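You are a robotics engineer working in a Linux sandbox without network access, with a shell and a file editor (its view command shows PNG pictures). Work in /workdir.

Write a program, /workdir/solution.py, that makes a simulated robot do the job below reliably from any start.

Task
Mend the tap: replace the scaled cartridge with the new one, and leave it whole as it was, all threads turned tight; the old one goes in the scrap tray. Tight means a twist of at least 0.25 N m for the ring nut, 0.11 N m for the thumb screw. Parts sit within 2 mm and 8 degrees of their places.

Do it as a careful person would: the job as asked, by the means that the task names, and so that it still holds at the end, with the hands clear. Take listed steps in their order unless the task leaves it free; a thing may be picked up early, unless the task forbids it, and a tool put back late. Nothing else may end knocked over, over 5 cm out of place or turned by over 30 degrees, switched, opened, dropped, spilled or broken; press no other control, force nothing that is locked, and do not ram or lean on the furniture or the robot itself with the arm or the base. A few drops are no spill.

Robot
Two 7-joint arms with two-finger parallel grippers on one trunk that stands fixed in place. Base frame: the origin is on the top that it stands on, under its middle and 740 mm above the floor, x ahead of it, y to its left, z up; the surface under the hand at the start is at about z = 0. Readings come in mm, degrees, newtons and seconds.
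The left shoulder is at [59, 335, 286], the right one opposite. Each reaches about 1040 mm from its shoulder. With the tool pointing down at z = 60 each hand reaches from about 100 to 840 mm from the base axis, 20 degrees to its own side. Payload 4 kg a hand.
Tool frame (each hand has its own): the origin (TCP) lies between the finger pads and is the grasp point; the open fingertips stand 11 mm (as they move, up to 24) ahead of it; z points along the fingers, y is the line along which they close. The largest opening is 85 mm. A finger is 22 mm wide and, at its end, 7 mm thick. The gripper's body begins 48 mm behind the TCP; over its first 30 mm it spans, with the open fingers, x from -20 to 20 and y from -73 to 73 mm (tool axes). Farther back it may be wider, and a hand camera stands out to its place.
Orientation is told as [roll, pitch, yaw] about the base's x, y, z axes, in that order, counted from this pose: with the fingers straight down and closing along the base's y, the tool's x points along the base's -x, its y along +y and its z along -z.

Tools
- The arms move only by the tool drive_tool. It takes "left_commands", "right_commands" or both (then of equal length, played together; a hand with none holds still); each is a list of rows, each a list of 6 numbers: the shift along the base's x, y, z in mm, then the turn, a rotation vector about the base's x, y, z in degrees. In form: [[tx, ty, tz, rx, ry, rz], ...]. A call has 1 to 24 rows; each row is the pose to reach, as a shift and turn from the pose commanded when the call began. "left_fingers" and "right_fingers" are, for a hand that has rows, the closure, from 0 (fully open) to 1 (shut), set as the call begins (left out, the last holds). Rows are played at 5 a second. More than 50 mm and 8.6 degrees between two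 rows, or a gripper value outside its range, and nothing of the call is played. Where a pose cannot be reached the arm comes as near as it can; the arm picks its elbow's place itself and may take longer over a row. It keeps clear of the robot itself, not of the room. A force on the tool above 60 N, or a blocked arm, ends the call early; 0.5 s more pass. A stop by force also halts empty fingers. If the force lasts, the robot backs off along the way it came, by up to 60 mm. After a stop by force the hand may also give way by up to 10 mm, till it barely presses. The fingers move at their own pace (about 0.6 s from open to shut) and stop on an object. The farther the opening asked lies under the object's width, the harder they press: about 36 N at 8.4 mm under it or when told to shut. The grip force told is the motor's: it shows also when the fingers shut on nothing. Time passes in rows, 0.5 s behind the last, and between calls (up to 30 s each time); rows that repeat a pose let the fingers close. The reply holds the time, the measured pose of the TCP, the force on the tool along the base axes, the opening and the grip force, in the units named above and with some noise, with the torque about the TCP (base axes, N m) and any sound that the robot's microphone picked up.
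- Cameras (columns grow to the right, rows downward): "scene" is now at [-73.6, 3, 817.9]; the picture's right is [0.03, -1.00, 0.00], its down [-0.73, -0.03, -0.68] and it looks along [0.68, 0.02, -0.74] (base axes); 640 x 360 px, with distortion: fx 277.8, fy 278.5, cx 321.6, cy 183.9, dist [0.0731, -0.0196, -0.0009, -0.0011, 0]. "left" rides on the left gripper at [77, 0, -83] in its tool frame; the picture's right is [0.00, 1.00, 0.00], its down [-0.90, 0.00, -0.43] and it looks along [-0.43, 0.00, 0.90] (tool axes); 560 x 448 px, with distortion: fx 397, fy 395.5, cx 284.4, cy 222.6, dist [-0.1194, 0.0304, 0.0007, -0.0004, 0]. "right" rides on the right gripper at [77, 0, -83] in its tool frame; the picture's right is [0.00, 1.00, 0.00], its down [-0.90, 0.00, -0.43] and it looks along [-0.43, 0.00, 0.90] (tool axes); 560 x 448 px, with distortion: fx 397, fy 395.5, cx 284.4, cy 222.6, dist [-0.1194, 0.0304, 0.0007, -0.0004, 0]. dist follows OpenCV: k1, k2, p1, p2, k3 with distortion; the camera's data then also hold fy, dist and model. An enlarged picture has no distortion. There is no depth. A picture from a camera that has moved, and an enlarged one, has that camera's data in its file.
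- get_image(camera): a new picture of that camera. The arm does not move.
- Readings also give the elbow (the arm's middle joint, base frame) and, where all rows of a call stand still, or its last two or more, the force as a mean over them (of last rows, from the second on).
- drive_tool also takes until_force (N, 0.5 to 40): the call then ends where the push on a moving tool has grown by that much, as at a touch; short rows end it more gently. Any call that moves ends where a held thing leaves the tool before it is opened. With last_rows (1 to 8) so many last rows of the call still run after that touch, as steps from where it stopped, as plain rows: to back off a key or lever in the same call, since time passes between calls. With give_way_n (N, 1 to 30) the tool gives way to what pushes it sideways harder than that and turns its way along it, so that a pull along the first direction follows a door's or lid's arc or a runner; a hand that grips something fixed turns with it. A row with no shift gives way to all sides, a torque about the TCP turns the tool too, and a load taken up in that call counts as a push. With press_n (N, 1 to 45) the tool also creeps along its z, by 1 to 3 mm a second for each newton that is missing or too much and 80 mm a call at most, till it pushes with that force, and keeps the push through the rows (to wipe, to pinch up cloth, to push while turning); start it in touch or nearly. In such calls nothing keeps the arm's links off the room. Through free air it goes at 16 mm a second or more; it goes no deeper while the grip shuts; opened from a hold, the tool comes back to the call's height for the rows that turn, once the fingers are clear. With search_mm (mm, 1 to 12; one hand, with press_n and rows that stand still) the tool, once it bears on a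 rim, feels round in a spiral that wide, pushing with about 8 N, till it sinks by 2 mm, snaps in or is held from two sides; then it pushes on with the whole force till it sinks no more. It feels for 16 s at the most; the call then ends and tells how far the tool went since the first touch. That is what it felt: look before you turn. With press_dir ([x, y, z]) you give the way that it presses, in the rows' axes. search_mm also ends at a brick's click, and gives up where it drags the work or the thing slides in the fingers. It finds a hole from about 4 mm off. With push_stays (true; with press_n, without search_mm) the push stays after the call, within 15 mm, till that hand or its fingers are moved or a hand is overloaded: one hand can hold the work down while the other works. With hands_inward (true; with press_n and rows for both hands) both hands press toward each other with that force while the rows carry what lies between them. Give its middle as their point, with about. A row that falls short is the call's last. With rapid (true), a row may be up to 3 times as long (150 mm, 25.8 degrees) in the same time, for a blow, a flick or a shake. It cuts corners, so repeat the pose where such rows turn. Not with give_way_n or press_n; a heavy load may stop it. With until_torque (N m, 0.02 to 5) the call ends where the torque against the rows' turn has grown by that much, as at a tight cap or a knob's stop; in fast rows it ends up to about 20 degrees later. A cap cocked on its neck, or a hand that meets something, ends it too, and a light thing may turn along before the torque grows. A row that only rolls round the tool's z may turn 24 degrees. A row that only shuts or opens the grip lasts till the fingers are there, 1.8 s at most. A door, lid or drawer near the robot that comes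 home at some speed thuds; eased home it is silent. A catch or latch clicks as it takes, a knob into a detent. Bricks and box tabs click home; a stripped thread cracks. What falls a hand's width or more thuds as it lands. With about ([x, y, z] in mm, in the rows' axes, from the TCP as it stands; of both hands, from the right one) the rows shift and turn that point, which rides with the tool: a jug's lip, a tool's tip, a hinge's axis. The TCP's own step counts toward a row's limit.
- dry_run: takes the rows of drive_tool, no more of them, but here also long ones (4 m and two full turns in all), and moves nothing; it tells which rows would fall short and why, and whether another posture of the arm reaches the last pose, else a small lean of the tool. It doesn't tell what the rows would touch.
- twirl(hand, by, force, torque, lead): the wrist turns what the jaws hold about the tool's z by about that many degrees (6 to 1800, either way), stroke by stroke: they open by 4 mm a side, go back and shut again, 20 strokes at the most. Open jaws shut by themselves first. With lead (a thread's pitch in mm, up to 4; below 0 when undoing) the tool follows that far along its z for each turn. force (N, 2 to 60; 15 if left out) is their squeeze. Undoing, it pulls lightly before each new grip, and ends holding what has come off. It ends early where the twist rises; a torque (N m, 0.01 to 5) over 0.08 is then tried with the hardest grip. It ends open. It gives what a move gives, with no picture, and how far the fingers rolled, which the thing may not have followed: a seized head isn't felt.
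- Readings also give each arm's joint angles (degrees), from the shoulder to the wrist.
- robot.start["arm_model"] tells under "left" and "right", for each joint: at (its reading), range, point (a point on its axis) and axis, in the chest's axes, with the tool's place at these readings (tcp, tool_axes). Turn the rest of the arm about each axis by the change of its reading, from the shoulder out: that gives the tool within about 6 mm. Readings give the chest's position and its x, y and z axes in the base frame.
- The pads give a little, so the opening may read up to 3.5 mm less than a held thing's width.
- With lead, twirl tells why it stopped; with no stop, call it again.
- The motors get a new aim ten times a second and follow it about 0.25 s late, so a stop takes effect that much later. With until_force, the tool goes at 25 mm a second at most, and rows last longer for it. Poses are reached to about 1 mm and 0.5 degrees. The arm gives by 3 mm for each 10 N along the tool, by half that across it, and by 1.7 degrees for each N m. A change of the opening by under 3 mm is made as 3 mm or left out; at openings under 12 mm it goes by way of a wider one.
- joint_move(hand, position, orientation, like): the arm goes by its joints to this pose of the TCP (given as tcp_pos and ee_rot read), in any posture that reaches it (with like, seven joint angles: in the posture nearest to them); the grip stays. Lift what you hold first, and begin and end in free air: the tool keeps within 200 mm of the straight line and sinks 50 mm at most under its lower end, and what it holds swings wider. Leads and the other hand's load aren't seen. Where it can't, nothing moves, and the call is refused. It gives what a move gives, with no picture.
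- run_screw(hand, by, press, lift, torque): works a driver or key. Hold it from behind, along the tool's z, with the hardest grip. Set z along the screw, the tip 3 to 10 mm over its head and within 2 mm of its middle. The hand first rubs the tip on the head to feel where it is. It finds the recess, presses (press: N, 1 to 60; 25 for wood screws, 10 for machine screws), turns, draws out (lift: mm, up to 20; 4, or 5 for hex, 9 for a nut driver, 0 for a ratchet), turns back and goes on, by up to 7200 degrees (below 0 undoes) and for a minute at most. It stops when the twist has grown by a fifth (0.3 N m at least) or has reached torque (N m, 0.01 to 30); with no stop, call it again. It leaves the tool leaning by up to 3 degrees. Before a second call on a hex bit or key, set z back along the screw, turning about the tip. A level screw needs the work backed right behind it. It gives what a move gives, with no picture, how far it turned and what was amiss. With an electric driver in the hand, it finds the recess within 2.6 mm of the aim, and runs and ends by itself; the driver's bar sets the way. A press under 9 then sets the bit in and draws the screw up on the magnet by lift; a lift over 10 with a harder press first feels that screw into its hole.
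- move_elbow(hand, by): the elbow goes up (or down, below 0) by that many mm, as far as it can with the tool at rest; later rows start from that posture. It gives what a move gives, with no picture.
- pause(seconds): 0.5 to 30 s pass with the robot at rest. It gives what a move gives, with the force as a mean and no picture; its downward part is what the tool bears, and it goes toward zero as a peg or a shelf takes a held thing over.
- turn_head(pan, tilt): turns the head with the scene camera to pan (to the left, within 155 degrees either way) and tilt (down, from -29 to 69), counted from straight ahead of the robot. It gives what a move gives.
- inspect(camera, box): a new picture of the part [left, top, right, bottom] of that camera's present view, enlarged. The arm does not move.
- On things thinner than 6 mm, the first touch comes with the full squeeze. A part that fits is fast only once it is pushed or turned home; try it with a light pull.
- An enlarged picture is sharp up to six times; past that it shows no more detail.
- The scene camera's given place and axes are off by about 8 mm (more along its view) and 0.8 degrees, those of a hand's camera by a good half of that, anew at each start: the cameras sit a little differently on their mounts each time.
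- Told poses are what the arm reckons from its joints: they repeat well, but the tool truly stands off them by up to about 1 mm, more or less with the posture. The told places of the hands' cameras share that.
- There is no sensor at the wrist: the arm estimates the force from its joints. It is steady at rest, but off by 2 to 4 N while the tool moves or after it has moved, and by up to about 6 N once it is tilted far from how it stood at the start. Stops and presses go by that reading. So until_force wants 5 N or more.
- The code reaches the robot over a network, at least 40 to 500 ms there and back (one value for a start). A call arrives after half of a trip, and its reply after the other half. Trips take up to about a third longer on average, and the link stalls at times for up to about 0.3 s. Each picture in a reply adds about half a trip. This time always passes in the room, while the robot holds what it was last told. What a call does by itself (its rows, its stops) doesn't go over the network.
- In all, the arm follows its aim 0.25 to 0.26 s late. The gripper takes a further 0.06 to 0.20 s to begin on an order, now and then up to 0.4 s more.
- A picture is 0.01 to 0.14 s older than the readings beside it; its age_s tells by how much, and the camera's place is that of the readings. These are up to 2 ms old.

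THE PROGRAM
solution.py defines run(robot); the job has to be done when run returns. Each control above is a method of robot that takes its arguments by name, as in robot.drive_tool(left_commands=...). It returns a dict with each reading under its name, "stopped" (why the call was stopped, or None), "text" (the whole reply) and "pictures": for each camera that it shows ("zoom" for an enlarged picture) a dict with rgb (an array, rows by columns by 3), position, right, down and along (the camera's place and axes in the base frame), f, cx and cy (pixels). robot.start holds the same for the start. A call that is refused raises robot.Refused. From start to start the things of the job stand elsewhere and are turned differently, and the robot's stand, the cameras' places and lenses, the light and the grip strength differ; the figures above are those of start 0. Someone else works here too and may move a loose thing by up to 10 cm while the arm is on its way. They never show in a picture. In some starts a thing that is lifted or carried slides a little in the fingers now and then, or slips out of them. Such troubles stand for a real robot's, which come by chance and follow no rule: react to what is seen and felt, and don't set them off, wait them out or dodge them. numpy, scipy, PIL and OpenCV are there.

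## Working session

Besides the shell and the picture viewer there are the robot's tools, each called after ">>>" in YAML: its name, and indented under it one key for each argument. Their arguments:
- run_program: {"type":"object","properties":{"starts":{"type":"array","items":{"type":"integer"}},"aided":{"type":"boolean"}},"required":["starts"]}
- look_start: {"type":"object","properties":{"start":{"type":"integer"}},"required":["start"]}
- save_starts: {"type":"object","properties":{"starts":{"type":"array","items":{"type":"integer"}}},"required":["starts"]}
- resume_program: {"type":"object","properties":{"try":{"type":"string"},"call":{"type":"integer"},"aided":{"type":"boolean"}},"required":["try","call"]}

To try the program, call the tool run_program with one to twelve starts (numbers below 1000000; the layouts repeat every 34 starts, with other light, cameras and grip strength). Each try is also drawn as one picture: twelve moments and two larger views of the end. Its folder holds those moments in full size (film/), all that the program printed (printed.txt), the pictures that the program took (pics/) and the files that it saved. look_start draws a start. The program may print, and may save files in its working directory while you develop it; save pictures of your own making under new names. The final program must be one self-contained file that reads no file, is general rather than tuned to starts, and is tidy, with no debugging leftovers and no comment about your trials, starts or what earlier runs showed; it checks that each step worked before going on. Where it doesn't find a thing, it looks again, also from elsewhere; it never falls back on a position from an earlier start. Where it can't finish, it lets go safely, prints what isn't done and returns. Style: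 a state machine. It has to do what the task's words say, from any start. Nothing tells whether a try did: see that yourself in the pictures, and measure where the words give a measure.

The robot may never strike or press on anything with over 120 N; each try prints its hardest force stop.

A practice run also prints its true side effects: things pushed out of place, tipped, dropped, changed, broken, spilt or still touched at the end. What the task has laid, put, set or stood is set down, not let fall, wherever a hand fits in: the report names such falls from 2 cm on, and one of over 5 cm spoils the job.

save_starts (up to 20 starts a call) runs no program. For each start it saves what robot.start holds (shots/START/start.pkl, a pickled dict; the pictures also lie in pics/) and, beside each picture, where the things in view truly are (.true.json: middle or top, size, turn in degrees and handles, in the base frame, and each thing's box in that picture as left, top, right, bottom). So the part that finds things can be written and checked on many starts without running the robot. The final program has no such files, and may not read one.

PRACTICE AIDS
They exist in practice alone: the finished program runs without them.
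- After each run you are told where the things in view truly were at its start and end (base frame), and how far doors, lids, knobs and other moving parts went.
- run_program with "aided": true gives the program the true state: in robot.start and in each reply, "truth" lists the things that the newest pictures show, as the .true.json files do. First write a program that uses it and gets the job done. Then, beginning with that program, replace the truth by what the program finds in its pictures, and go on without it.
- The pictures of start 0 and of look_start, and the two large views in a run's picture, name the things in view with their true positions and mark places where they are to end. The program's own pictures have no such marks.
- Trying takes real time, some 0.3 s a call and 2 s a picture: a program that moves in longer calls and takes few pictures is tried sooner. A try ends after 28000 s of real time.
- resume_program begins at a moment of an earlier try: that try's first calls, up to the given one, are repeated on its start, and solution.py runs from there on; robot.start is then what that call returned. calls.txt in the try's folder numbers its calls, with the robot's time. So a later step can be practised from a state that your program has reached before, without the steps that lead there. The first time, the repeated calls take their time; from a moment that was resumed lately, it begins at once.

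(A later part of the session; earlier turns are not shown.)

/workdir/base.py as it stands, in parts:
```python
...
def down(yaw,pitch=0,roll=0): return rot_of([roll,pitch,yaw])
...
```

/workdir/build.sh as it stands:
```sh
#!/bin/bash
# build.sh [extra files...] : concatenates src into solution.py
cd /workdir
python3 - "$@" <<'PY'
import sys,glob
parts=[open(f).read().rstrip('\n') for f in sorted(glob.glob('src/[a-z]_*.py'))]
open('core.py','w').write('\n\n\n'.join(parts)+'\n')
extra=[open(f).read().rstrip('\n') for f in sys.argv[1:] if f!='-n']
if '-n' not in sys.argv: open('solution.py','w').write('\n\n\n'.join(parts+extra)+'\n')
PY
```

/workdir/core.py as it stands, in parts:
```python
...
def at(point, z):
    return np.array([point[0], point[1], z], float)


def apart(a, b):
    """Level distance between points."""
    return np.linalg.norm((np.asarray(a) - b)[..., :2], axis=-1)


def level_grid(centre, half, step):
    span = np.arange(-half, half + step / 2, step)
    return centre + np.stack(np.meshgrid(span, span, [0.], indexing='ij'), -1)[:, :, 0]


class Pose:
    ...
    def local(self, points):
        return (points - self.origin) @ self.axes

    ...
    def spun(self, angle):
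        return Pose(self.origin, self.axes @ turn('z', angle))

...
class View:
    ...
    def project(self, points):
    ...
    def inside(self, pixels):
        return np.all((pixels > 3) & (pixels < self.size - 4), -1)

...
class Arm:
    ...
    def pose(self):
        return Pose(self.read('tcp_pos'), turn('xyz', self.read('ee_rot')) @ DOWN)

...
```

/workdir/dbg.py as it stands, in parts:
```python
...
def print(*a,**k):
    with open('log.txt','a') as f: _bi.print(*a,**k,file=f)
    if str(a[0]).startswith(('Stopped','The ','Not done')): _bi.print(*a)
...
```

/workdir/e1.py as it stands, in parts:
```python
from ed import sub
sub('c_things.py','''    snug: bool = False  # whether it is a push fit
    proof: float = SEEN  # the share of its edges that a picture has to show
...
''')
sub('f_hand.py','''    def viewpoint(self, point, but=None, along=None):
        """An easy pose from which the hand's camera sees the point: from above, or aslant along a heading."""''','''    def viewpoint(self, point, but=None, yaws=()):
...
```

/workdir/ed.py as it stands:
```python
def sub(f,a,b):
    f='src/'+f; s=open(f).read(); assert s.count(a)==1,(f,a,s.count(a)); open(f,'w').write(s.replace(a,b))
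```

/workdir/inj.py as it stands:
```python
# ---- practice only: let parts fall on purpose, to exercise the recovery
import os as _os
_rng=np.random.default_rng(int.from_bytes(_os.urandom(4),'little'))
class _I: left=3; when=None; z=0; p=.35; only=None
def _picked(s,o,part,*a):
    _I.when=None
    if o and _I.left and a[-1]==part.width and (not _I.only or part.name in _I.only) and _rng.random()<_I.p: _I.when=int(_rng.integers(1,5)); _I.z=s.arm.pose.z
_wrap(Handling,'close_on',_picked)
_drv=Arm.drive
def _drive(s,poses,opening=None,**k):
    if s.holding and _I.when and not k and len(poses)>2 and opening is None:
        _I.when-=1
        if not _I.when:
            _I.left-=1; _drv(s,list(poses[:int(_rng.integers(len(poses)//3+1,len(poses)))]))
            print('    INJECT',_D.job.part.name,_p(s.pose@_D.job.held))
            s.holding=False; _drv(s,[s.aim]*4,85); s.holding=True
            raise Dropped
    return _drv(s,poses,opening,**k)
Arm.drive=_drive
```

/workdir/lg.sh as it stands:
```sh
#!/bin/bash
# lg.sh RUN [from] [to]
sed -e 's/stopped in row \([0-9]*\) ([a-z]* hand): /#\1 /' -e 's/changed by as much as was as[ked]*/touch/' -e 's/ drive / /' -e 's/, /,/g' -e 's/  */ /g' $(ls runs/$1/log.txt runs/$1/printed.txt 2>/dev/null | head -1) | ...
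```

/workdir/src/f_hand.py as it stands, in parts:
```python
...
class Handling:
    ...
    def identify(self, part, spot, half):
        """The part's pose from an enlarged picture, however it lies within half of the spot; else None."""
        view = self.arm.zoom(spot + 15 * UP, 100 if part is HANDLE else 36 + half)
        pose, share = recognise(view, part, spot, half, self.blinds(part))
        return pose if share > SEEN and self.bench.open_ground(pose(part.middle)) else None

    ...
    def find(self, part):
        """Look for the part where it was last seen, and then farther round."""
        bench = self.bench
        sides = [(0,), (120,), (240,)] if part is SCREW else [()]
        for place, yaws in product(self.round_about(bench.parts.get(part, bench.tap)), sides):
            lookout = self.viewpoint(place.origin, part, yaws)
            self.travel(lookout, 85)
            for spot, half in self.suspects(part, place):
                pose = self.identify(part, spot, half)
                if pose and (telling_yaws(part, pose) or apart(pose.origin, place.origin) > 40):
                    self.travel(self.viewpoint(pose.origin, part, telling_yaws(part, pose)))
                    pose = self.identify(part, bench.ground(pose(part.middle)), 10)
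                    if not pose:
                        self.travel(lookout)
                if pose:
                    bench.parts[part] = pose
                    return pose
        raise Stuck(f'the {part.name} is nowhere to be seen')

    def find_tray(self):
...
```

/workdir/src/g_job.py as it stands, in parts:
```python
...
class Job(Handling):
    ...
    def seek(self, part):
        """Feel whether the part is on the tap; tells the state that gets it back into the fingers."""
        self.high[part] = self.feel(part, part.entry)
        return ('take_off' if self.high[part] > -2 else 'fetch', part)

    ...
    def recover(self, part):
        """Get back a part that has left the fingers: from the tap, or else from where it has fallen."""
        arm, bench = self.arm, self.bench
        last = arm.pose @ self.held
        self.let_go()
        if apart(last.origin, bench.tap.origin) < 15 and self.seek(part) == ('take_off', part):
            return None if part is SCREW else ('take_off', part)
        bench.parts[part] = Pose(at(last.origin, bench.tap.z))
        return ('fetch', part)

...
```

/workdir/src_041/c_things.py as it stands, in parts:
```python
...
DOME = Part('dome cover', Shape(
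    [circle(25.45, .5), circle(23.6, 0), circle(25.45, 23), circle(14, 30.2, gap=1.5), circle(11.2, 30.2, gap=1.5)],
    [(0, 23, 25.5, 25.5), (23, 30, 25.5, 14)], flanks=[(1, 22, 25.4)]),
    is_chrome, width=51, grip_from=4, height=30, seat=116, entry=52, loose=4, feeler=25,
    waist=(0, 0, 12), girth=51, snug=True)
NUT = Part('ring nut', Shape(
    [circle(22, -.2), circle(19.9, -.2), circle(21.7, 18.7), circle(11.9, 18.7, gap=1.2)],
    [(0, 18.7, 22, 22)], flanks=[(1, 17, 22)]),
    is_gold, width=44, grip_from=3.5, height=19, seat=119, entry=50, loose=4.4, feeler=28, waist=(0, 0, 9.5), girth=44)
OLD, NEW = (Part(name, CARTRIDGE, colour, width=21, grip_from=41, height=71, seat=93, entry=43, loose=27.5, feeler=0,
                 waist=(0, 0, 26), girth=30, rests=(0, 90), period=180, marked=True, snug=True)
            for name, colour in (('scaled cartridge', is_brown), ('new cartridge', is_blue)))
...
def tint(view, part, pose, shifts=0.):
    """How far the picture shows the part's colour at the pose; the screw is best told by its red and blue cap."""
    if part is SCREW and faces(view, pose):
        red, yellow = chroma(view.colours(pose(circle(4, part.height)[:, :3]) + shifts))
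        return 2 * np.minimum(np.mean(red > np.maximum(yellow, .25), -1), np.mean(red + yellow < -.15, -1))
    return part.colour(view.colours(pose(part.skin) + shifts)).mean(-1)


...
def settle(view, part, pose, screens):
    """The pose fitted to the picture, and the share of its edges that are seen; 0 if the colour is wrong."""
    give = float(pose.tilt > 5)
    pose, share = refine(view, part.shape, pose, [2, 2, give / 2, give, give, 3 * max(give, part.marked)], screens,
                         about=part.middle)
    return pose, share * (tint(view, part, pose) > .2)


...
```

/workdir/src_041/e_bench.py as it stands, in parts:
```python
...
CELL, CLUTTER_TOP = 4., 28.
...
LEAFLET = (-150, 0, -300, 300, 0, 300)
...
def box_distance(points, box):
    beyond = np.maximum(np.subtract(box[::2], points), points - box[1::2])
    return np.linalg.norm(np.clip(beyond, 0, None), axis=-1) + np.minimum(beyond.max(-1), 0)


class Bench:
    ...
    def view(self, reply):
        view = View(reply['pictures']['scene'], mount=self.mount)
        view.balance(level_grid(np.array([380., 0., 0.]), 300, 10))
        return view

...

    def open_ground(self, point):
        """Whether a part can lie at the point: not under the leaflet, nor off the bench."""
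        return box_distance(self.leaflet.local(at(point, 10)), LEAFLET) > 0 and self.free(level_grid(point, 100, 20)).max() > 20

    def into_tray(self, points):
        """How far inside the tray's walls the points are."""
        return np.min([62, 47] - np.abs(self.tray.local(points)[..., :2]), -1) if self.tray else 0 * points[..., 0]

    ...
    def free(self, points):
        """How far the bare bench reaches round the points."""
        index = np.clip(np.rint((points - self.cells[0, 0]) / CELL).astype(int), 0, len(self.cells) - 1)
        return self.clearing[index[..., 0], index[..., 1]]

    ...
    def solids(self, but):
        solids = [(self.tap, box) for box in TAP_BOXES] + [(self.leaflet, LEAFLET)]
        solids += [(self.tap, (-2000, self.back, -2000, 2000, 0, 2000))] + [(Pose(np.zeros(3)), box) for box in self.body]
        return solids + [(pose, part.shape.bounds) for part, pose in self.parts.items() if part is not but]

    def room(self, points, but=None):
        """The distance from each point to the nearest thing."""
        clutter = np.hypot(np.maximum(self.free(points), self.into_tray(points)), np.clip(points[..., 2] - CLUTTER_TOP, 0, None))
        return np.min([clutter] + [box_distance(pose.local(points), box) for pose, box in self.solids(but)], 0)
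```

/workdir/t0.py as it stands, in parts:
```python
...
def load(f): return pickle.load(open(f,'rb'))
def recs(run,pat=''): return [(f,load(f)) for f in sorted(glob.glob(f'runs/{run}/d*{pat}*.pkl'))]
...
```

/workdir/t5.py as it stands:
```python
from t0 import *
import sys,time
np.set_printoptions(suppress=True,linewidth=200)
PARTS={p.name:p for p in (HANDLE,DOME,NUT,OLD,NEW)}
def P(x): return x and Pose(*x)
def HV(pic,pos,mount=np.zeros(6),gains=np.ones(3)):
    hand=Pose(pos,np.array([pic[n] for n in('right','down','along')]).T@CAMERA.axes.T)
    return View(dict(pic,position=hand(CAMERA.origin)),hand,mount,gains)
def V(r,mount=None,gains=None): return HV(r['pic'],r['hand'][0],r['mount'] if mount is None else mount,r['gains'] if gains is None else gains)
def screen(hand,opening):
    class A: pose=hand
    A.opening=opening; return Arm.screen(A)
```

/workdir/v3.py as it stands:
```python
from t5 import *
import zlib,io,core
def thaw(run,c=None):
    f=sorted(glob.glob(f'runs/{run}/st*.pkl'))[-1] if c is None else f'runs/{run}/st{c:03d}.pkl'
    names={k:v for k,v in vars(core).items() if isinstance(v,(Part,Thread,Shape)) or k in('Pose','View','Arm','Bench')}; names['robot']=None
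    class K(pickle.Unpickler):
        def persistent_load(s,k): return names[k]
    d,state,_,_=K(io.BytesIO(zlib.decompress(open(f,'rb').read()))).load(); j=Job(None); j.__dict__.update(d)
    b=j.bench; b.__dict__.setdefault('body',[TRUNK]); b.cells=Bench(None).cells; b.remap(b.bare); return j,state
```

```bash
cd /workdir && python3 - <<'E'
from ed import sub
sub('c_things.py','''    return pose, share * (tint(view, part, pose) > .2)
''','''    # Seen from the side, the rims of a ring are straight lines, which many things have.
    eye = pose.local(view.position)
    plain = part in (DOME, NUT) and abs(eye[2]) < apart(eye, 0) / 4
    return pose, share * (tint(view, part, pose) > .2) * (.7 if plain else 1)
''')
sub('e_bench.py','''    def open_ground(self, point):
        """Whether a part can lie at the point: not under the leaflet, nor off the bench."""
        return box_distance(self.leaflet.local(at(point, 10)), LEAFLET) > 0 and self.free(level_grid(point, 100, 20)).max() > 20
''','''    def may_lie(self, part, pose):
        """Whether the part can lie there: not within another thing, nor off the bench."""
        middle = pose(part.middle)
        return self.distance(middle, part) > 0 and self.free(level_grid(middle, 100, 20)).max() > 20
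''')
sub('e_bench.py','''    def room(self, points, but=None):
        """The distance from each point to the nearest thing."""
        clutter = np.hypot(np.maximum(self.free(points), self.into_tray(points)), np.clip(points[..., 2] - CLUTTER_TOP, 0, None))
        return np.min([clutter] + [box_distance(pose.local(points), box) for pose, box in self.solids(but)], 0)''',
'''    def distance(self, points, but):
        return np.min([box_distance(pose.local(points), box) for pose, box in self.solids(but)], 0)

    def room(self, points, but=None):
        """The distance from each point to the nearest thing, or to whatever may lie where the bench is not bare."""
        level = np.maximum(self.free(points), self.into_tray(points))
        return np.minimum(np.hypot(level, np.clip(points[..., 2] - CLUTTER_TOP, 0, None)), self.distance(points, but))''')
sub('f_hand.py',"self.bench.open_ground(pose(part.middle))","self.bench.may_lie(part, pose)")
sub('g_job.py',"        if apart(last.origin, bench.tap.origin) < 15 and self.seek(part)","        if apart(last.origin, bench.tap.origin) < 100 and self.seek(part)")
E
./build.sh -n; cat > w9.py <<'E'
from v3 import *
# is the new cartridge's true place accepted by may_lie on every recorded run?
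import re
for run in sorted(glob.glob('runs/03[13]_start*')):
    run=run[5:]
    try: j,_=thaw(run)
    except Exception as e: print(run,'-',e); continue
    f=sorted(glob.glob(f'runs/{run}/st*.pkl'))[2]; j,_=thaw(run,int(f[-7:-4])); b=j.bench
    q=b.parts.get(NEW); print(run,q and q.origin.round(),q and (b.may_lie(NEW,q),b.distance(q(NEW.middle),NEW).round()))
E
python3 w9.py; ./build.sh dbg.py
```

```text
031_start1 [422. 106.  -0.] (np.True_, np.float64(74.0))
031_start15 [ 432. -104.   -0.] (np.True_, np.float64(61.0))
031_start21 [274. 128.  -0.] (np.True_, np.float64(107.0))
031_start33 [206. -82.  -0.] (np.True_, np.float64(76.0))
031_start6 [422. 113.  -0.] (np.True_, np.float64(29.0))
031_start8 [492. -91.   1.] (np.True_, np.float64(69.0))
031_start9 [457.  86.  -1.] (np.True_, np.float64(57.0))
033_start34 [532. -74.  -0.] (np.True_, np.float64(49.0))
033_start36 [231. 346.  -0.] (np.True_, np.float64(90.0))
033_start39 [446. 110.  -0.] (np.True_, np.float64(25.0))
033_start49 [ 432. -104.   -0.] (np.True_, np.float64(61.0))
```

>>> run_program:
  starts: [10,11,13,14,16,17]
  aided: true

```text
start 10: the program ran to its end; ended at 799 s after 337 calls; force stops 0; side effects: none; picture: runs/045_start10/film.png
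truly, at the start (base frame, mm): new cartridge middle [470.0, -125.0, 36.0], turned -36.0 degrees; mixer handle middle [600.0, -3.0, 162.0], turned 0.0 degrees; dome cover middle [600.0, 30.0, 131.0], turned 0.0 degrees; thumb screw middle [600.0, 30.0, 169.0], turned 0.0 degrees; scrap top [890.0, 0.0, 4.0], turned 0.0 degrees; tap leaflet middle [486.0, 292.0, 133.0], turned -8.0 degrees; cartridge holder middle [385.0, 0.0, 9.0], turned 0.0 degrees
truly, at the end (base frame, mm): new cartridge middle [601.0, 30.0, 128.0], turned -2.0 degrees; mixer handle middle [599.0, -3.0, 162.0], turned -2.0 degrees; dome cover middle [600.0, 30.0, 131.0], turned 28.0 degrees; thumb screw middle [600.0, 30.0, 169.0], turned 43.0 degrees; scaled cartridge middle [877.0, -10.0, 39.0], turned -20.0 degrees; scrap top [890.0, 0.0, 4.0], turned 0.0 degrees; tap leaflet middle [486.0, 292.0, 133.0], turned -8.0 degrees; cartridge holder middle [385.0, 0.0, 9.0], turned 0.0 degrees; scrap tray middle [890.0, 0.0, 15.0], turned 0.0 degrees
The tap is mended.
detours: []

start 11: the program ran to its end; ended at 782 s after 346 calls; force stops 0; side effects: none; picture: runs/045_start11/film.png
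truly, at the start (base frame, mm): new cartridge middle [654.0, -54.0, 36.0], turned 31.0 degrees; mixer handle middle [600.0, -3.0, 162.0], turned 0.0 degrees; dome cover middle [600.0, 30.0, 131.0], turned 0.0 degrees; thumb screw middle [600.0, 30.0, 169.0], turned 0.0 degrees; scrap top [890.0, 0.0, 4.0], turned 0.0 degrees; tap leaflet middle [609.0, 300.0, 133.0], turned -1.0 degrees; cartridge holder middle [385.0, 0.0, 9.0], turned 0.0 degrees
truly, at the end (base frame, mm): new cartridge middle [601.0, 30.0, 128.0], turned 179.0 degrees; mixer handle middle [600.0, -3.0, 162.0], turned -1.0 degrees; dome cover middle [600.0, 30.0, 131.0], turned 15.0 degrees; thumb screw middle [600.0, 30.0, 169.0], turned -2.0 degrees; scaled cartridge middle [892.0, 10.0, 39.0], turned -19.0 degrees; scrap top [890.0, 0.0, 4.0], turned 0.0 degrees; tap leaflet middle [609.0, 300.0, 133.0], turned -1.0 degrees; cartridge holder middle [385.0, 0.0, 9.0], turned 0.0 degrees; scrap tray middle [890.0, 0.0, 15.0], turned 0.0 degrees
The tap is mended.
detours: []

start 13: the program ran to its end; ended at 816 s after 352 calls; force stops 0; side effects: none; picture: runs/045_start13/film.png
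truly, at the start (base frame, mm): new cartridge middle [640.0, -96.0, 36.0], turned 33.0 degrees; mixer handle middle [600.0, -3.0, 162.0], turned 0.0 degrees; dome cover middle [600.0, 30.0, 131.0], turned 0.0 degrees; thumb screw middle [600.0, 30.0, 169.0], turned 0.0 degrees; scrap top [890.0, 0.0, 4.0], turned 0.0 degrees; cartridge holder middle [385.0, 0.0, 9.0], turned 0.0 degrees
truly, at the end (base frame, mm): new cartridge middle [600.0, 30.0, 128.0], turned -1.0 degrees; mixer handle middle [600.0, -3.0, 162.0], turned -1.0 degrees; dome cover middle [600.0, 30.0, 131.0], turned 14.0 degrees; thumb screw middle [600.0, 30.0, 169.0], turned 56.0 degrees; scaled cartridge middle [889.0, 3.0, 40.0], turned -20.0 degrees; scrap top [890.0, 0.0, 4.0], turned 0.0 degrees; tap leaflet middle [696.0, 304.0, 133.0], turned -14.0 degrees; cartridge holder middle [385.0, 0.0, 9.0], turned 0.0 degrees; scrap tray middle [890.0, 0.0, 15.0], turned 0.0 degrees
The tap is mended.
detours: ['fetch the ring nut>fetch']

start 14: the program ran to its end; ended at 772 s after 340 calls; force stops 0; side effects: none; picture: runs/045_start14/film.png
truly, at the start (base frame, mm): new cartridge middle [417.0, -83.0, 36.0], turned 120.0 degrees; mixer handle middle [600.0, -3.0, 162.0], turned 0.0 degrees; dome cover middle [600.0, 30.0, 131.0], turned 0.0 degrees; thumb screw middle [600.0, 30.0, 169.0], turned 0.0 degrees; scrap top [890.0, 0.0, 4.0], turned 0.0 degrees; cartridge holder middle [385.0, 0.0, 9.0], turned 0.0 degrees
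truly, at the end (base frame, mm): new cartridge middle [600.0, 31.0, 128.0], turned 180.0 degrees; mixer handle middle [600.0, -3.0, 162.0], turned -1.0 degrees; dome cover middle [600.0, 30.0, 131.0], turned 15.0 degrees; thumb screw middle [600.0, 30.0, 169.0], turned 3.0 degrees; scaled cartridge middle [892.0, 3.0, 40.0], turned -10.0 degrees; scrap top [890.0, 0.0, 4.0], turned 0.0 degrees; tap leaflet middle [631.0, 305.0, 133.0], turned 9.0 degrees; cartridge holder middle [385.0, 0.0, 9.0], turned 0.0 degrees; scrap tray middle [890.0, 0.0, 15.0], turned 0.0 degrees
The tap is mended.
detours: []

start 16: the program ran to its end; ended at 874 s after 337 calls; force stops 0; side effects: none; picture: runs/045_start16/film.png
truly, at the start (base frame, mm): new cartridge middle [401.0, -128.0, 36.0], turned -120.0 degrees; mixer handle middle [600.0, -3.0, 162.0], turned 0.0 degrees; dome cover middle [600.0, 30.0, 131.0], turned 0.0 degrees; thumb screw middle [600.0, 30.0, 169.0], turned 0.0 degrees; scrap top [890.0, 0.0, 4.0], turned 0.0 degrees; cartridge holder middle [385.0, 0.0, 9.0], turned 0.0 degrees
truly, at the end (base frame, mm): new cartridge middle [601.0, 30.0, 128.0], turned -179.0 degrees; mixer handle middle [601.0, -3.0, 162.0], turned 1.0 degrees; dome cover middle [600.0, 30.0, 131.0], turned 12.0 degrees; thumb screw middle [600.0, 30.0, 169.0], turned 36.0 degrees; scaled cartridge middle [888.0, 0.0, 40.0], turned -11.0 degrees; scrap top [890.0, 0.0, 4.0], turned 0.0 degrees; tap leaflet middle [679.0, 269.0, 133.0], turned 0.0 degrees; cartridge holder middle [385.0, 0.0, 9.0], turned 0.0 degrees; scrap tray middle [890.0, 0.0, 15.0], turned 0.0 degrees
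The tap is mended.
detours: []

start 17: the program ran to its end; ended at 829 s after 343 calls; force stops 0; side effects: none; picture: runs/045_start17/film.png
truly, at the start (base frame, mm): new cartridge middle [449.0, -90.0, 36.0], turned -147.0 degrees; mixer handle middle [600.0, -3.0, 162.0], turned 0.0 degrees; dome cover middle [600.0, 30.0, 131.0], turned 0.0 degrees; thumb screw middle [600.0, 30.0, 169.0], turned 0.0 degrees; scrap top [890.0, 0.0, 4.0], turned 0.0 degrees; cartridge holder middle [385.0, 0.0, 9.0], turned 0.0 degrees
truly, at the end (base frame, mm): new cartridge middle [601.0, 30.0, 128.0], turned 180.0 degrees; mixer handle middle [600.0, -3.0, 162.0], turned 0.0 degrees; dome cover middle [600.0, 30.0, 131.0], turned 26.0 degrees; thumb screw middle [600.0, 30.0, 169.0], turned 18.0 degrees; scaled cartridge middle [889.0, 0.0, 40.0], turned -10.0 degrees; scrap top [890.0, 0.0, 4.0], turned 0.0 degrees; cartridge holder middle [385.0, 0.0, 9.0], turned 0.0 degrees; tap leaflet middle [638.0, 325.0, 133.0], turned 7.0 degrees; scrap tray middle [890.0, 0.0, 15.0], turned 0.0 degrees
The tap is mended.
detours: []
```

```bash
cd /workdir && cat > w10.py <<'E'
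from v3 import *
ims=[]
for run in ('045_start11','045_start10'):
    R=[(f,r) for f,r in recs(run) if r['kind']=='inspect']
    a=[r for f,r in R if r['state']=='fetch the new cartridge']; b=[r for f,r in R if r['state']=='put on the new cartridge']; c=[r for f,r in R if r['state']=='fetch the dome cover']
    ims.append(np.hstack([cv2.resize(x['pic']['rgb'],(420,336)) for x in (a[0],a[1],b[0],c[1])]))
cv2.imwrite('v.png',np.vstack(ims)[...,::-1])
E
python3 w10.py
```

```text
(no output)
```

View /workdir/v.png

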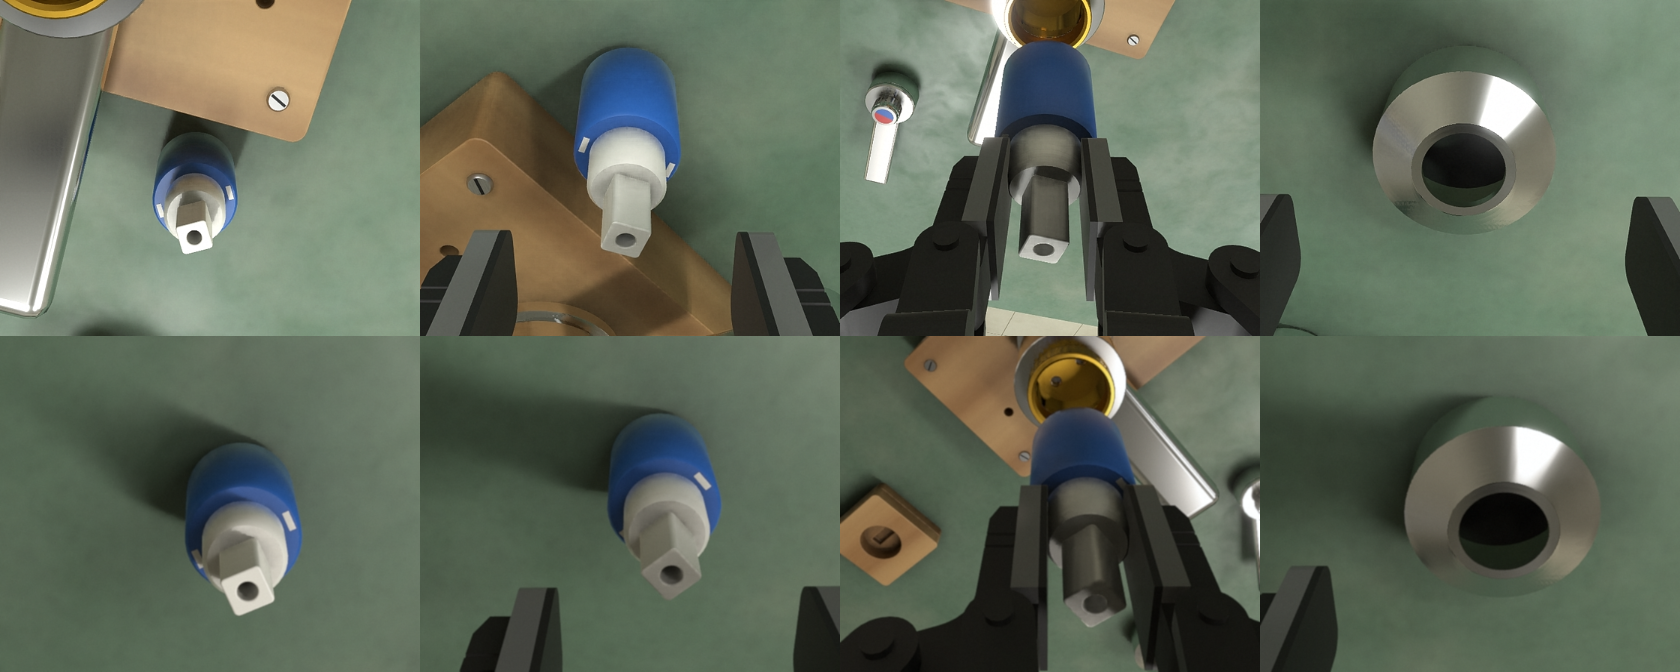

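```bash
cd /workdir && python3 - <<'E'
from ed import sub
sub('c_things.py',"waist=(0, 0, 12), girth=51, snug=True)","waist=(0, 0, 12), girth=51, period=360, snug=True)")
sub('f_hand.py','''                if pose:
                    bench.parts[part] = pose
                    return pose
''','''                if pose:
                    # A round part is taken to be turned as it was put down.
                    bench.parts[part] = pose if part.marked or pose.tilt > 1 else pose.spun(place.yaw - pose.yaw)
                    return bench.parts[part]
''')
E
cat > w11.py <<'E'
from v3 import *
best=[]
for run in ('045_start11','045_start10','045_start13','038_start8','044_start8','042_start8'):
    for f,r in recs(run):
        t=r['truth'].get('tap leaflet')
        if t and r['cam']!='scene' and r['kind']=='get_image':
            v=V(r); c=np.array(t['centre'],float); p=v.project(c+np.array([[-100,-40,-90],[100,-40,-90],[100,40,90],[-100,40,90]]))
            best.append((v.inside(p).sum()*1e6+cv2.contourArea(p.astype(np.float32)),f))
best.sort(reverse=True); print(best[:3])
cv2.imwrite('v.png',np.hstack([cv2.resize(load(f)['pic']['rgb'],None,fx=1.4,fy=1.4,interpolation=cv2.INTER_CUBIC) for _,f in best[:2]])[...,::-1])
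E
python3 w11.py; ls *.png | head -40
```

```text
[(np.float64(3789634977.07599), 'runs/045_start10/d013.pkl'), (np.float64(2641141710.063649), 'runs/038_start8/d112.pkl'), (np.float64(2421481762.766123), 'runs/038_start8/d095.pkl')]
o.png
v.png
```

View /workdir/v.png

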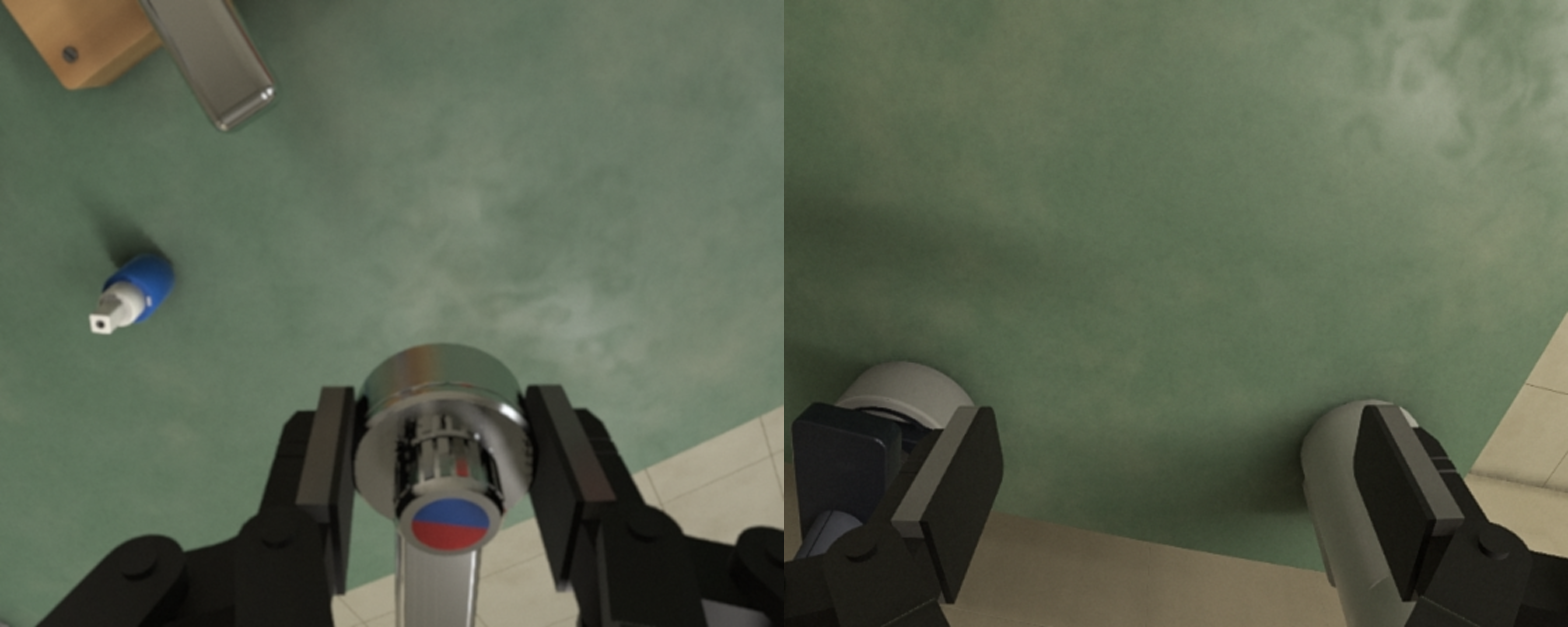

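```bash
cd /workdir && sed -i 's/v.inside(p).sum()\*1e6+cv2.contourArea(p.astype(np.float32))/v.inside(p).sum()*1e6+v.inside(p).all()*cv2.contourArea(p.astype(np.float32))/' w11.py && sed -i "s/fx=1.4,fy=1.4/fx=1.3,fy=1.3/" w11.py && python3 w11.py
```

```text
[(np.float64(2000000.0), 'runs/045_start11/d011.pkl'), (np.float64(2000000.0), 'runs/045_start10/d011.pkl'), (np.float64(2000000.0), 'runs/044_start8/d101.pkl')]
```

View /workdir/v.png

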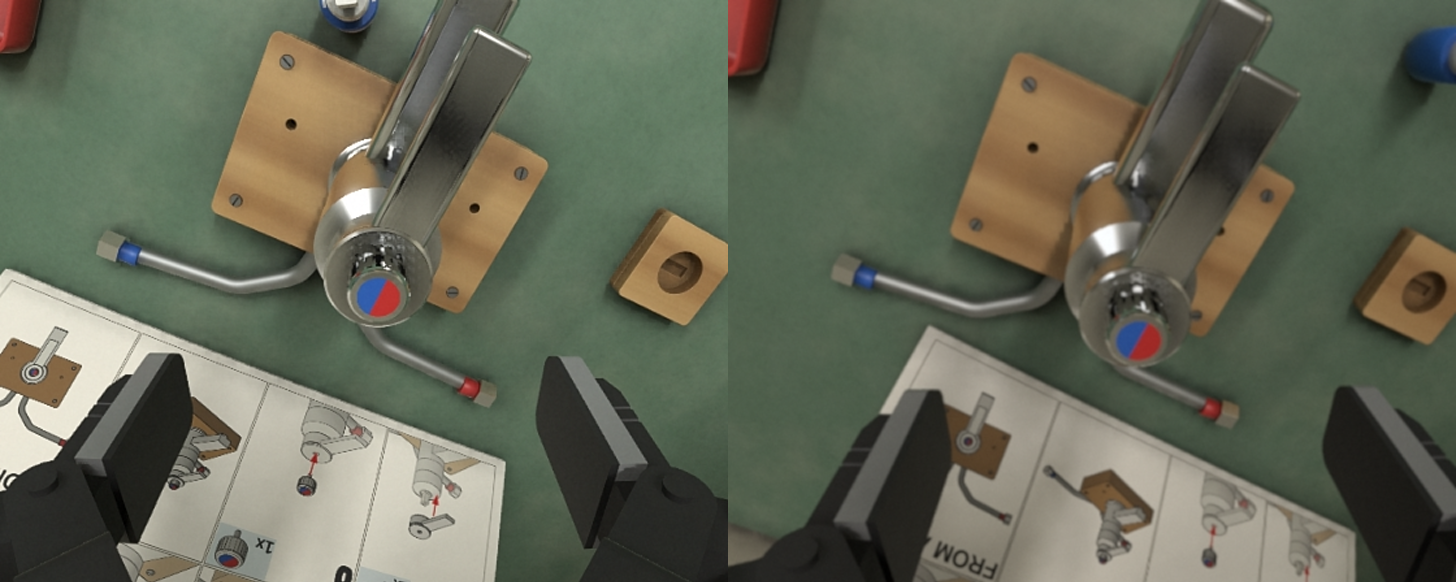

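```bash
cd /workdir && for s in 10 11 13; do ./lg.sh 045_start$s "tighten the thumb" "check" | cut -c1-260 | grep -v "#"; done; grep -h -B1 -A1 "twirl" runs/045_start10/log.txt | cut -c1-250; grep -rh "rose to the torque" runs/*/printed.txt 2>/dev/null | cut -c1-420 | sort -u | head -6
```

```text
== tighten the thumb screw c289 t671 j[28.0,55.0,-17.0,45.0,14.0,82.0,48.0]
 [680] 8 p[599.3,30.9,207.2] r[0.5,-0.1,-92.6] F[-3.2,-1.6,7.8] w0.0 
 feel thumb screw (8,) 2.4
 h -2.0 4 h -3.0 2 h -2.0 4 h -2.0 4 h -2.0 4 h -2.0 4 h -2.0 4 h -2.0 2 h -2.0 4 h -2.0 4 h -2.0 4 h -2.0 4 h -2.0 4 h -2.0 4 h -2.0 4 h -2.0 3 h -2.0 3 h -2.0 2 h -2.0 2 h -2.0 0 h -2.0 0 
 [792] 8 p[599.7,29.6,204.8] r[0.2,0.1,-106.0] F[-4.5,-0.3,7.3] w0.0 
 feel thumb screw (4,) 0.0
== tighten the thumb screw c296 t649 j[29.0,54.0,-13.0,45.0,11.0,81.0,51.0]
 [657] 8 p[599.5,30.3,207.2] r[0.2,0.0,-90.8] F[-1.9,0.2,7.4] w0.0 
 feel thumb screw (8,) 2.7
 h -1.0 4 h -3.0 1 h -1.0 4 h -1.0 4 h -1.0 4 h -1.0 3 h -1.0 4 h -2.0 2 h -1.0 4 h -1.0 3 h -1.0 4 h -2.0 2 h -1.0 4 h -1.0 3 h -1.0 4 h -1.0 3 h -1.0 3 h -1.0 1 h -1.0 2 h -1.0 0 h -1.0 0 
 [775] 8 p[599.9,29.3,204.6] r[0.1,0.1,-106.3] F[-4.2,1.1,8.0] w0.0 
 feel thumb screw (4,) 0.1
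== tighten the thumb screw c299 t674 j[32.0,54.0,-4.0,46.0,4.0,80.0,54.0]
 [684] 8 p[600.4,30.0,207.8] r[-0.1,0.0,-90.5] F[-0.8,-0.2,7.4] w0.0 
 feel thumb screw (8,) 2.8
 h -1.0 4 h -4.0 1 h -1.0 4 h -1.0 4 h -1.0 4 h -1.0 3 h -1.0 4 h -1.0 4 h -1.0 4 h -1.0 3 h -1.0 4 h -1.0 3 h -1.0 4 h -1.0 2 h -1.0 4 h -1.0 3 h -1.0 3 h -1.0 1 h -1.0 2 h -1.0 0 h -1.0 0 
 [810] 8 p[600.5,30.1,205.2] r[0.0,0.1,-110.6] F[-1.7,-1.4,7.5] w0.0 
 feel thumb screw (4,) 0.2
    feel ring nut (8,) 4.64
      [538] twirl  p[600.1, 30.7, 142.4] r[0.0, 0.1, -109.9] F[0.1, -0.8, 1.5] w66.1 the twist at the wrist rose to the torque asked for  
      [545] drive  p[600.0, 30.2, 161.8] r[0.0, 0.1, -109.9] F[-2.1, -0.1, 2.1] w28.1 stopped in row 11 (right hand): changed by as much as was as  
--
    feel thumb screw (8,) 2.4
     h -2.0 4     h -3.0 2     h -2.0 4     h -2.0 4     h -2.0 4     h -2.0 4     h -2.0 4     h -2.0 2     h -2.0 4     h -2.0 4     h -2.0 4     h -2.0 4     h -2.0 4     h -2.0 4     h -2.0 4     h -2.0 3     h -2.0 3     h -2.0 2     h -2.0 2   
      [791] drive  p[599.8, 29.5, 204.8] r[0.1, -0.1, -106.0] F[-2.7, 0.9, 1.2] w0.0 stopped in row 11 (right hand): changed by as much as was as  
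      [546] twirl  p[600.2, 29.0, 142.8] r[-0.1, 0.1, -109.9] F[-0.8, -1.3, 0.4] w65.2 the twist at the wrist rose to the torque asked for  
      [553] twirl  p[380.1, -250.2, 142.8] r[0.1, 0.0, -140.9] F[-0.2, -0.6, 1.2] w66.0 the twist at the wrist rose to the torque asked for  
      [553] twirl  p[380.7, 249.6, 142.4] r[0.0, 0.0, -174.7] F[-2.2, 1.5, -0.3] w66.0 the twist at the wrist rose to the torque asked for  
      [562] twirl  p[600.9, 29.9, 143.2] r[0.1, -0.2, -132.5] F[-2.2, -0.4, 0.8] w65.2 the twist at the wrist rose to the torque asked for  
      [570] twirl  p[380.4, 249.9, 143.2] r[0.1, -0.1, -166.6] F[-1.8, 1.0, -0.6] w65.5 the twist at the wrist rose to the torque asked for  
      [576] twirl  p[500.3, 29.8, 141.6] r[-0.1, 0.0, -102.8] F[-0.7, 1.4, -1.0] w65.5 the twist at the wrist rose to the torque asked for  
```

```bash
cd /workdir && sed -i 's/left=3; when=None; z=0; p=.35/left=2; when=None; z=0; p=.3/' inj.py && ./build.sh dbg.py inj.py && python3 -m pyflakes core.py 2>&1 | head
```

```text
python3.13: No module named pyflakes
```

>>> run_program:
  starts: [18,19,22,23,41,60]
  aided: true

```text
start 18: the program ran to its end; ended at 700 s after 297 calls; force stops 0; side effects: mt nut on the floor; picture: runs/046_start18/film.png
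truly, at the start (base frame, mm): new cartridge middle [451.0, -117.0, 36.0], turned -164.0 degrees; mixer handle middle [600.0, -3.0, 162.0], turned 0.0 degrees; dome cover middle [600.0, 30.0, 131.0], turned 0.0 degrees; thumb screw middle [600.0, 30.0, 169.0], turned 0.0 degrees; scrap top [890.0, 0.0, 4.0], turned 0.0 degrees; cartridge holder middle [385.0, 0.0, 9.0], turned 0.0 degrees; tap leaflet middle [723.0, 267.0, 133.0], turned 5.0 degrees
truly, at the end (base frame, mm): 
Stopped: the ring nut is nowhere to be seen.
Not done: put on the ring nut; tighten the ring nut; fetch the dome cover; put on the dome cover; push home the dome cover; fetch the handle; put on the handle; tighten the thumb screw; check
detours: ['put on the ring nut>recover', 'recover the ring nut>fetch', 'fetch the ring nut>stand_up', 'stand up the ring nut>stand_up', 'stand up the ring nut>park', 'park the ring nut>recover', 'recover the ring nut>fetch', 'fetch the ring nut>put_on', 'put on the ring nut>recover', 'recover the ring nut>fetch']

start 19: the program ran to its end; ended at 1038 s after 480 calls; force stops 1, the hardest at 124 N; side effects: none; picture: runs/046_start19/film.png
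truly, at the start (base frame, mm): new cartridge middle [472.0, 55.0, 36.0], turned -29.0 degrees; mixer handle middle [600.0, -3.0, 162.0], turned 0.0 degrees; dome cover middle [600.0, 30.0, 131.0], turned 0.0 degrees; thumb screw middle [600.0, 30.0, 169.0], turned 0.0 degrees; scrap top [890.0, 0.0, 4.0], turned 0.0 degrees; cartridge holder middle [385.0, 0.0, 9.0], turned 0.0 degrees; tap leaflet middle [633.0, 311.0, 133.0], turned -7.0 degrees
truly, at the end (base frame, mm): new cartridge middle [600.0, 31.0, 129.0], turned 1.0 degrees; mixer handle middle [600.0, -3.0, 160.0], turned 1.0 degrees; dome cover middle [600.0, 30.0, 131.0], turned -7.0 degrees; thumb screw middle [718.0, 168.0, 10.0], turned 56.0 degrees; scaled cartridge middle [893.0, 0.0, 40.0], turned -20.0 degrees; scrap top [890.0, 0.0, 4.0], turned 0.0 degrees; tap leaflet middle [633.0, 311.0, 133.0], turned -7.0 degrees; cartridge holder middle [385.0, 0.0, 9.0], turned 0.0 degrees
Stopped: the thumb screw lies out of reach.
Not done: tighten the thumb screw; check
detours: ['fetch the dome cover>fetch', 'put on the dome cover>recover', 'recover the dome cover>take_off', 'take off the dome cover>put_on', 'put on the dome cover>recover', 'recover the dome cover>take_off', 'take off the dome cover>put_on', 'tighten the thumb screw>fetch', 'fetch the thumb screw>stand_up', 'stand up the thumb screw>stand_up', 'stand up the thumb screw>tighten', 'tighten the thumb screw>put_on', 'put on the thumb screw>put_on', 'put on the thumb screw>put_on', 'put on the thumb screw>tighten', 'tighten the thumb screw>fetch', 'fetch the handle>put_on', 'tighten the thumb screw>fetch', 'fetch the thumb screw>fetch']

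start 22: the program ran to its end; ended at 858 s after 360 calls; force stops 0; side effects: none; picture: runs/046_start22/film.png
truly, at the start (base frame, mm): new cartridge middle [447.0, 83.0, 36.0], turned 157.0 degrees; mixer handle middle [600.0, -3.0, 162.0], turned 0.0 degrees; dome cover middle [600.0, 30.0, 131.0], turned 0.0 degrees; thumb screw middle [600.0, 30.0, 169.0], turned 0.0 degrees; scrap top [890.0, 0.0, 4.0], turned 0.0 degrees; tap leaflet middle [503.0, 287.0, 133.0], turned 3.0 degrees; cartridge holder middle [385.0, 0.0, 9.0], turned 0.0 degrees
truly, at the end (base frame, mm): new cartridge middle [600.0, 30.0, 128.0], turned 178.0 degrees; mixer handle middle [598.0, -4.0, 162.0], turned -3.0 degrees; dome cover middle [600.0, 30.0, 131.0], turned 3.0 degrees; thumb screw middle [600.0, 30.0, 169.0], turned 59.0 degrees; scaled cartridge middle [889.0, 0.0, 40.0], turned -12.0 degrees; scrap top [890.0, 0.0, 4.0], turned 0.0 degrees; tap leaflet middle [503.0, 287.0, 133.0], turned 3.0 degrees; cartridge holder middle [385.0, 0.0, 9.0], turned 0.0 degrees; scrap tray middle [890.0, 0.0, 15.0], turned 0.0 degrees
The tap is mended.
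detours: ['put on the ring nut>recover', 'recover the ring nut>take_off', 'take off the ring nut>put_on']

start 23: the program ran to its end; ended at 865 s after 375 calls; force stops 0; side effects: none; picture: runs/046_start23/film.png
truly, at the start (base frame, mm): new cartridge middle [422.0, 108.0, 36.0], turned 132.0 degrees; mixer handle middle [600.0, -3.0, 162.0], turned 0.0 degrees; dome cover middle [600.0, 30.0, 131.0], turned 0.0 degrees; thumb screw middle [600.0, 30.0, 169.0], turned 0.0 degrees; scrap top [890.0, 0.0, 4.0], turned 0.0 degrees; cartridge holder middle [385.0, 0.0, 9.0], turned 0.0 degrees; tap leaflet middle [510.0, 340.0, 133.0], turned -1.0 degrees
truly, at the end (base frame, mm): new cartridge middle [600.0, 30.0, 128.0], turned 179.0 degrees; mixer handle middle [601.0, -3.0, 162.0], turned 1.0 degrees; dome cover middle [600.0, 30.0, 131.0], turned 0.0 degrees; thumb screw middle [600.0, 30.0, 169.0], turned 24.0 degrees; scaled cartridge middle [872.0, -15.0, 39.0], turned -12.0 degrees; scrap top [890.0, 0.0, 4.0], turned 0.0 degrees; cartridge holder middle [385.0, 0.0, 9.0], turned 0.0 degrees; tap leaflet middle [510.0, 340.0, 133.0], turned -1.0 degrees; scrap tray middle [890.0, 0.0, 15.0], turned 0.0 degrees
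The tap is mended.
detours: ['put on the ring nut>recover', 'recover the ring nut>take_off', 'take off the ring nut>recover', 'recover the ring nut>take_off', 'take off the ring nut>put_on']

start 41: the program ran to its end; ended at 1038 s after 448 calls; force stops 0; side effects: none; picture: runs/046_start41/film.png
truly, at the start (base frame, mm): new cartridge middle [216.0, 239.0, 36.0], turned 178.0 degrees; mixer handle middle [347.0, 250.0, 162.0], turned -90.0 degrees; dome cover middle [380.0, 250.0, 131.0], turned -90.0 degrees; thumb screw middle [380.0, 250.0, 169.0], turned -90.0 degrees; scrap top [350.0, -40.0, 4.0], turned -90.0 degrees; cartridge holder middle [350.0, 465.0, 9.0], turned -90.0 degrees; scrap tray middle [350.0, -40.0, 15.0], turned -90.0 degrees; tap leaflet middle [694.0, 354.0, 133.0], turned -92.0 degrees
truly, at the end (base frame, mm): mixer handle middle [347.0, 250.0, 162.0], turned -91.0 degrees; dome cover middle [380.0, 250.0, 131.0], turned -91.0 degrees; thumb screw middle [380.0, 250.0, 169.0], turned -51.0 degrees; scaled cartridge middle [351.0, -38.0, 40.0], turned -131.0 degrees; scrap top [350.0, -40.0, 4.0], turned -90.0 degrees; cartridge holder middle [350.0, 465.0, 9.0], turned -90.0 degrees; tap leaflet middle [694.0, 354.0, 133.0], turned -92.0 degrees; scrap tray middle [350.0, -40.0, 15.0], turned -90.0 degrees
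The tap is mended.
detours: ['put on the ring nut>recover', 'recover the ring nut>fetch', 'fetch the ring nut>stand_up', 'stand up the ring nut>stand_up', 'stand up the ring nut>park', 'park the ring nut>put_on', 'put on the ring nut>fetch', 'fetch the ring nut>put_on', 'put on the ring nut>recover', 'recover the ring nut>take_off', 'take off the ring nut>put_on']

start 60: the program ran to its end; ended at 365 s after 166 calls; force stops 0; side effects: mt lever is still touched; picture: runs/046_start60/film.png
truly, at the start (base frame, mm): new cartridge middle [274.0, -213.0, 36.0], turned 90.0 degrees; mixer handle middle [347.0, -250.0, 162.0], turned -90.0 degrees; dome cover middle [380.0, -250.0, 131.0], turned -90.0 degrees; thumb screw middle [380.0, -250.0, 169.0], turned -90.0 degrees; scrap top [350.0, -540.0, 4.0], turned -90.0 degrees; scrap tray middle [350.0, -540.0, 15.0], turned -90.0 degrees; cartridge holder middle [350.0, -35.0, 9.0], turned -90.0 degrees
truly, at the end (base frame, mm): new cartridge middle [274.0, -213.0, 36.0], turned 90.0 degrees; mixer handle middle [423.0, -12.0, 226.0], turned -149.0 degrees; dome cover middle [380.0, -250.0, 131.0], turned -90.0 degrees; thumb screw middle [476.0, -112.0, 10.0], turned 28.0 degrees; scaled cartridge middle [380.0, -250.0, 129.0], turned -90.0 degrees; scrap top [350.0, -540.0, 4.0], turned -90.0 degrees; cartridge holder middle [350.0, -35.0, 9.0], turned -90.0 degrees; tap leaflet middle [626.0, -157.0, 133.0], turned -80.0 degrees
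Stopped: it found no way there; nothing moved.
The hand could not withdraw: it found no way there; nothing moved
Not done: park the handle; take off the dome cover; park the dome cover; unscrew the ring nut; take off the ring nut; park the ring nut; take off the scaled cartridge; scrap the scaled cartridge; fetch the new cartridge; put on the new cartridge; push home the new cartridge; fetch the ring nut; put on the ring nut; tighten the ring nut; fetch the dome cover; put on the dome cover; push home the dome cover; fetch the handle; put on the handle; tighten the thumb screw; check
detours: ['park the handle>recover', 'recover the handle>fetch', 'fetch the handle>stand_up', 'stand up the handle>stand_up', 'stand up the handle>stand_up', 'stand up the handle>stand_up', 'stand up the handle>stand_up', 'stand up the handle>park', 'park the handle>park', 'park the handle>park', 'park the handle>park', 'park the handle>park', 'park the handle>park', 'park the handle>park', 'park the handle>park', 'park the handle>park', 'park the handle>park']
```

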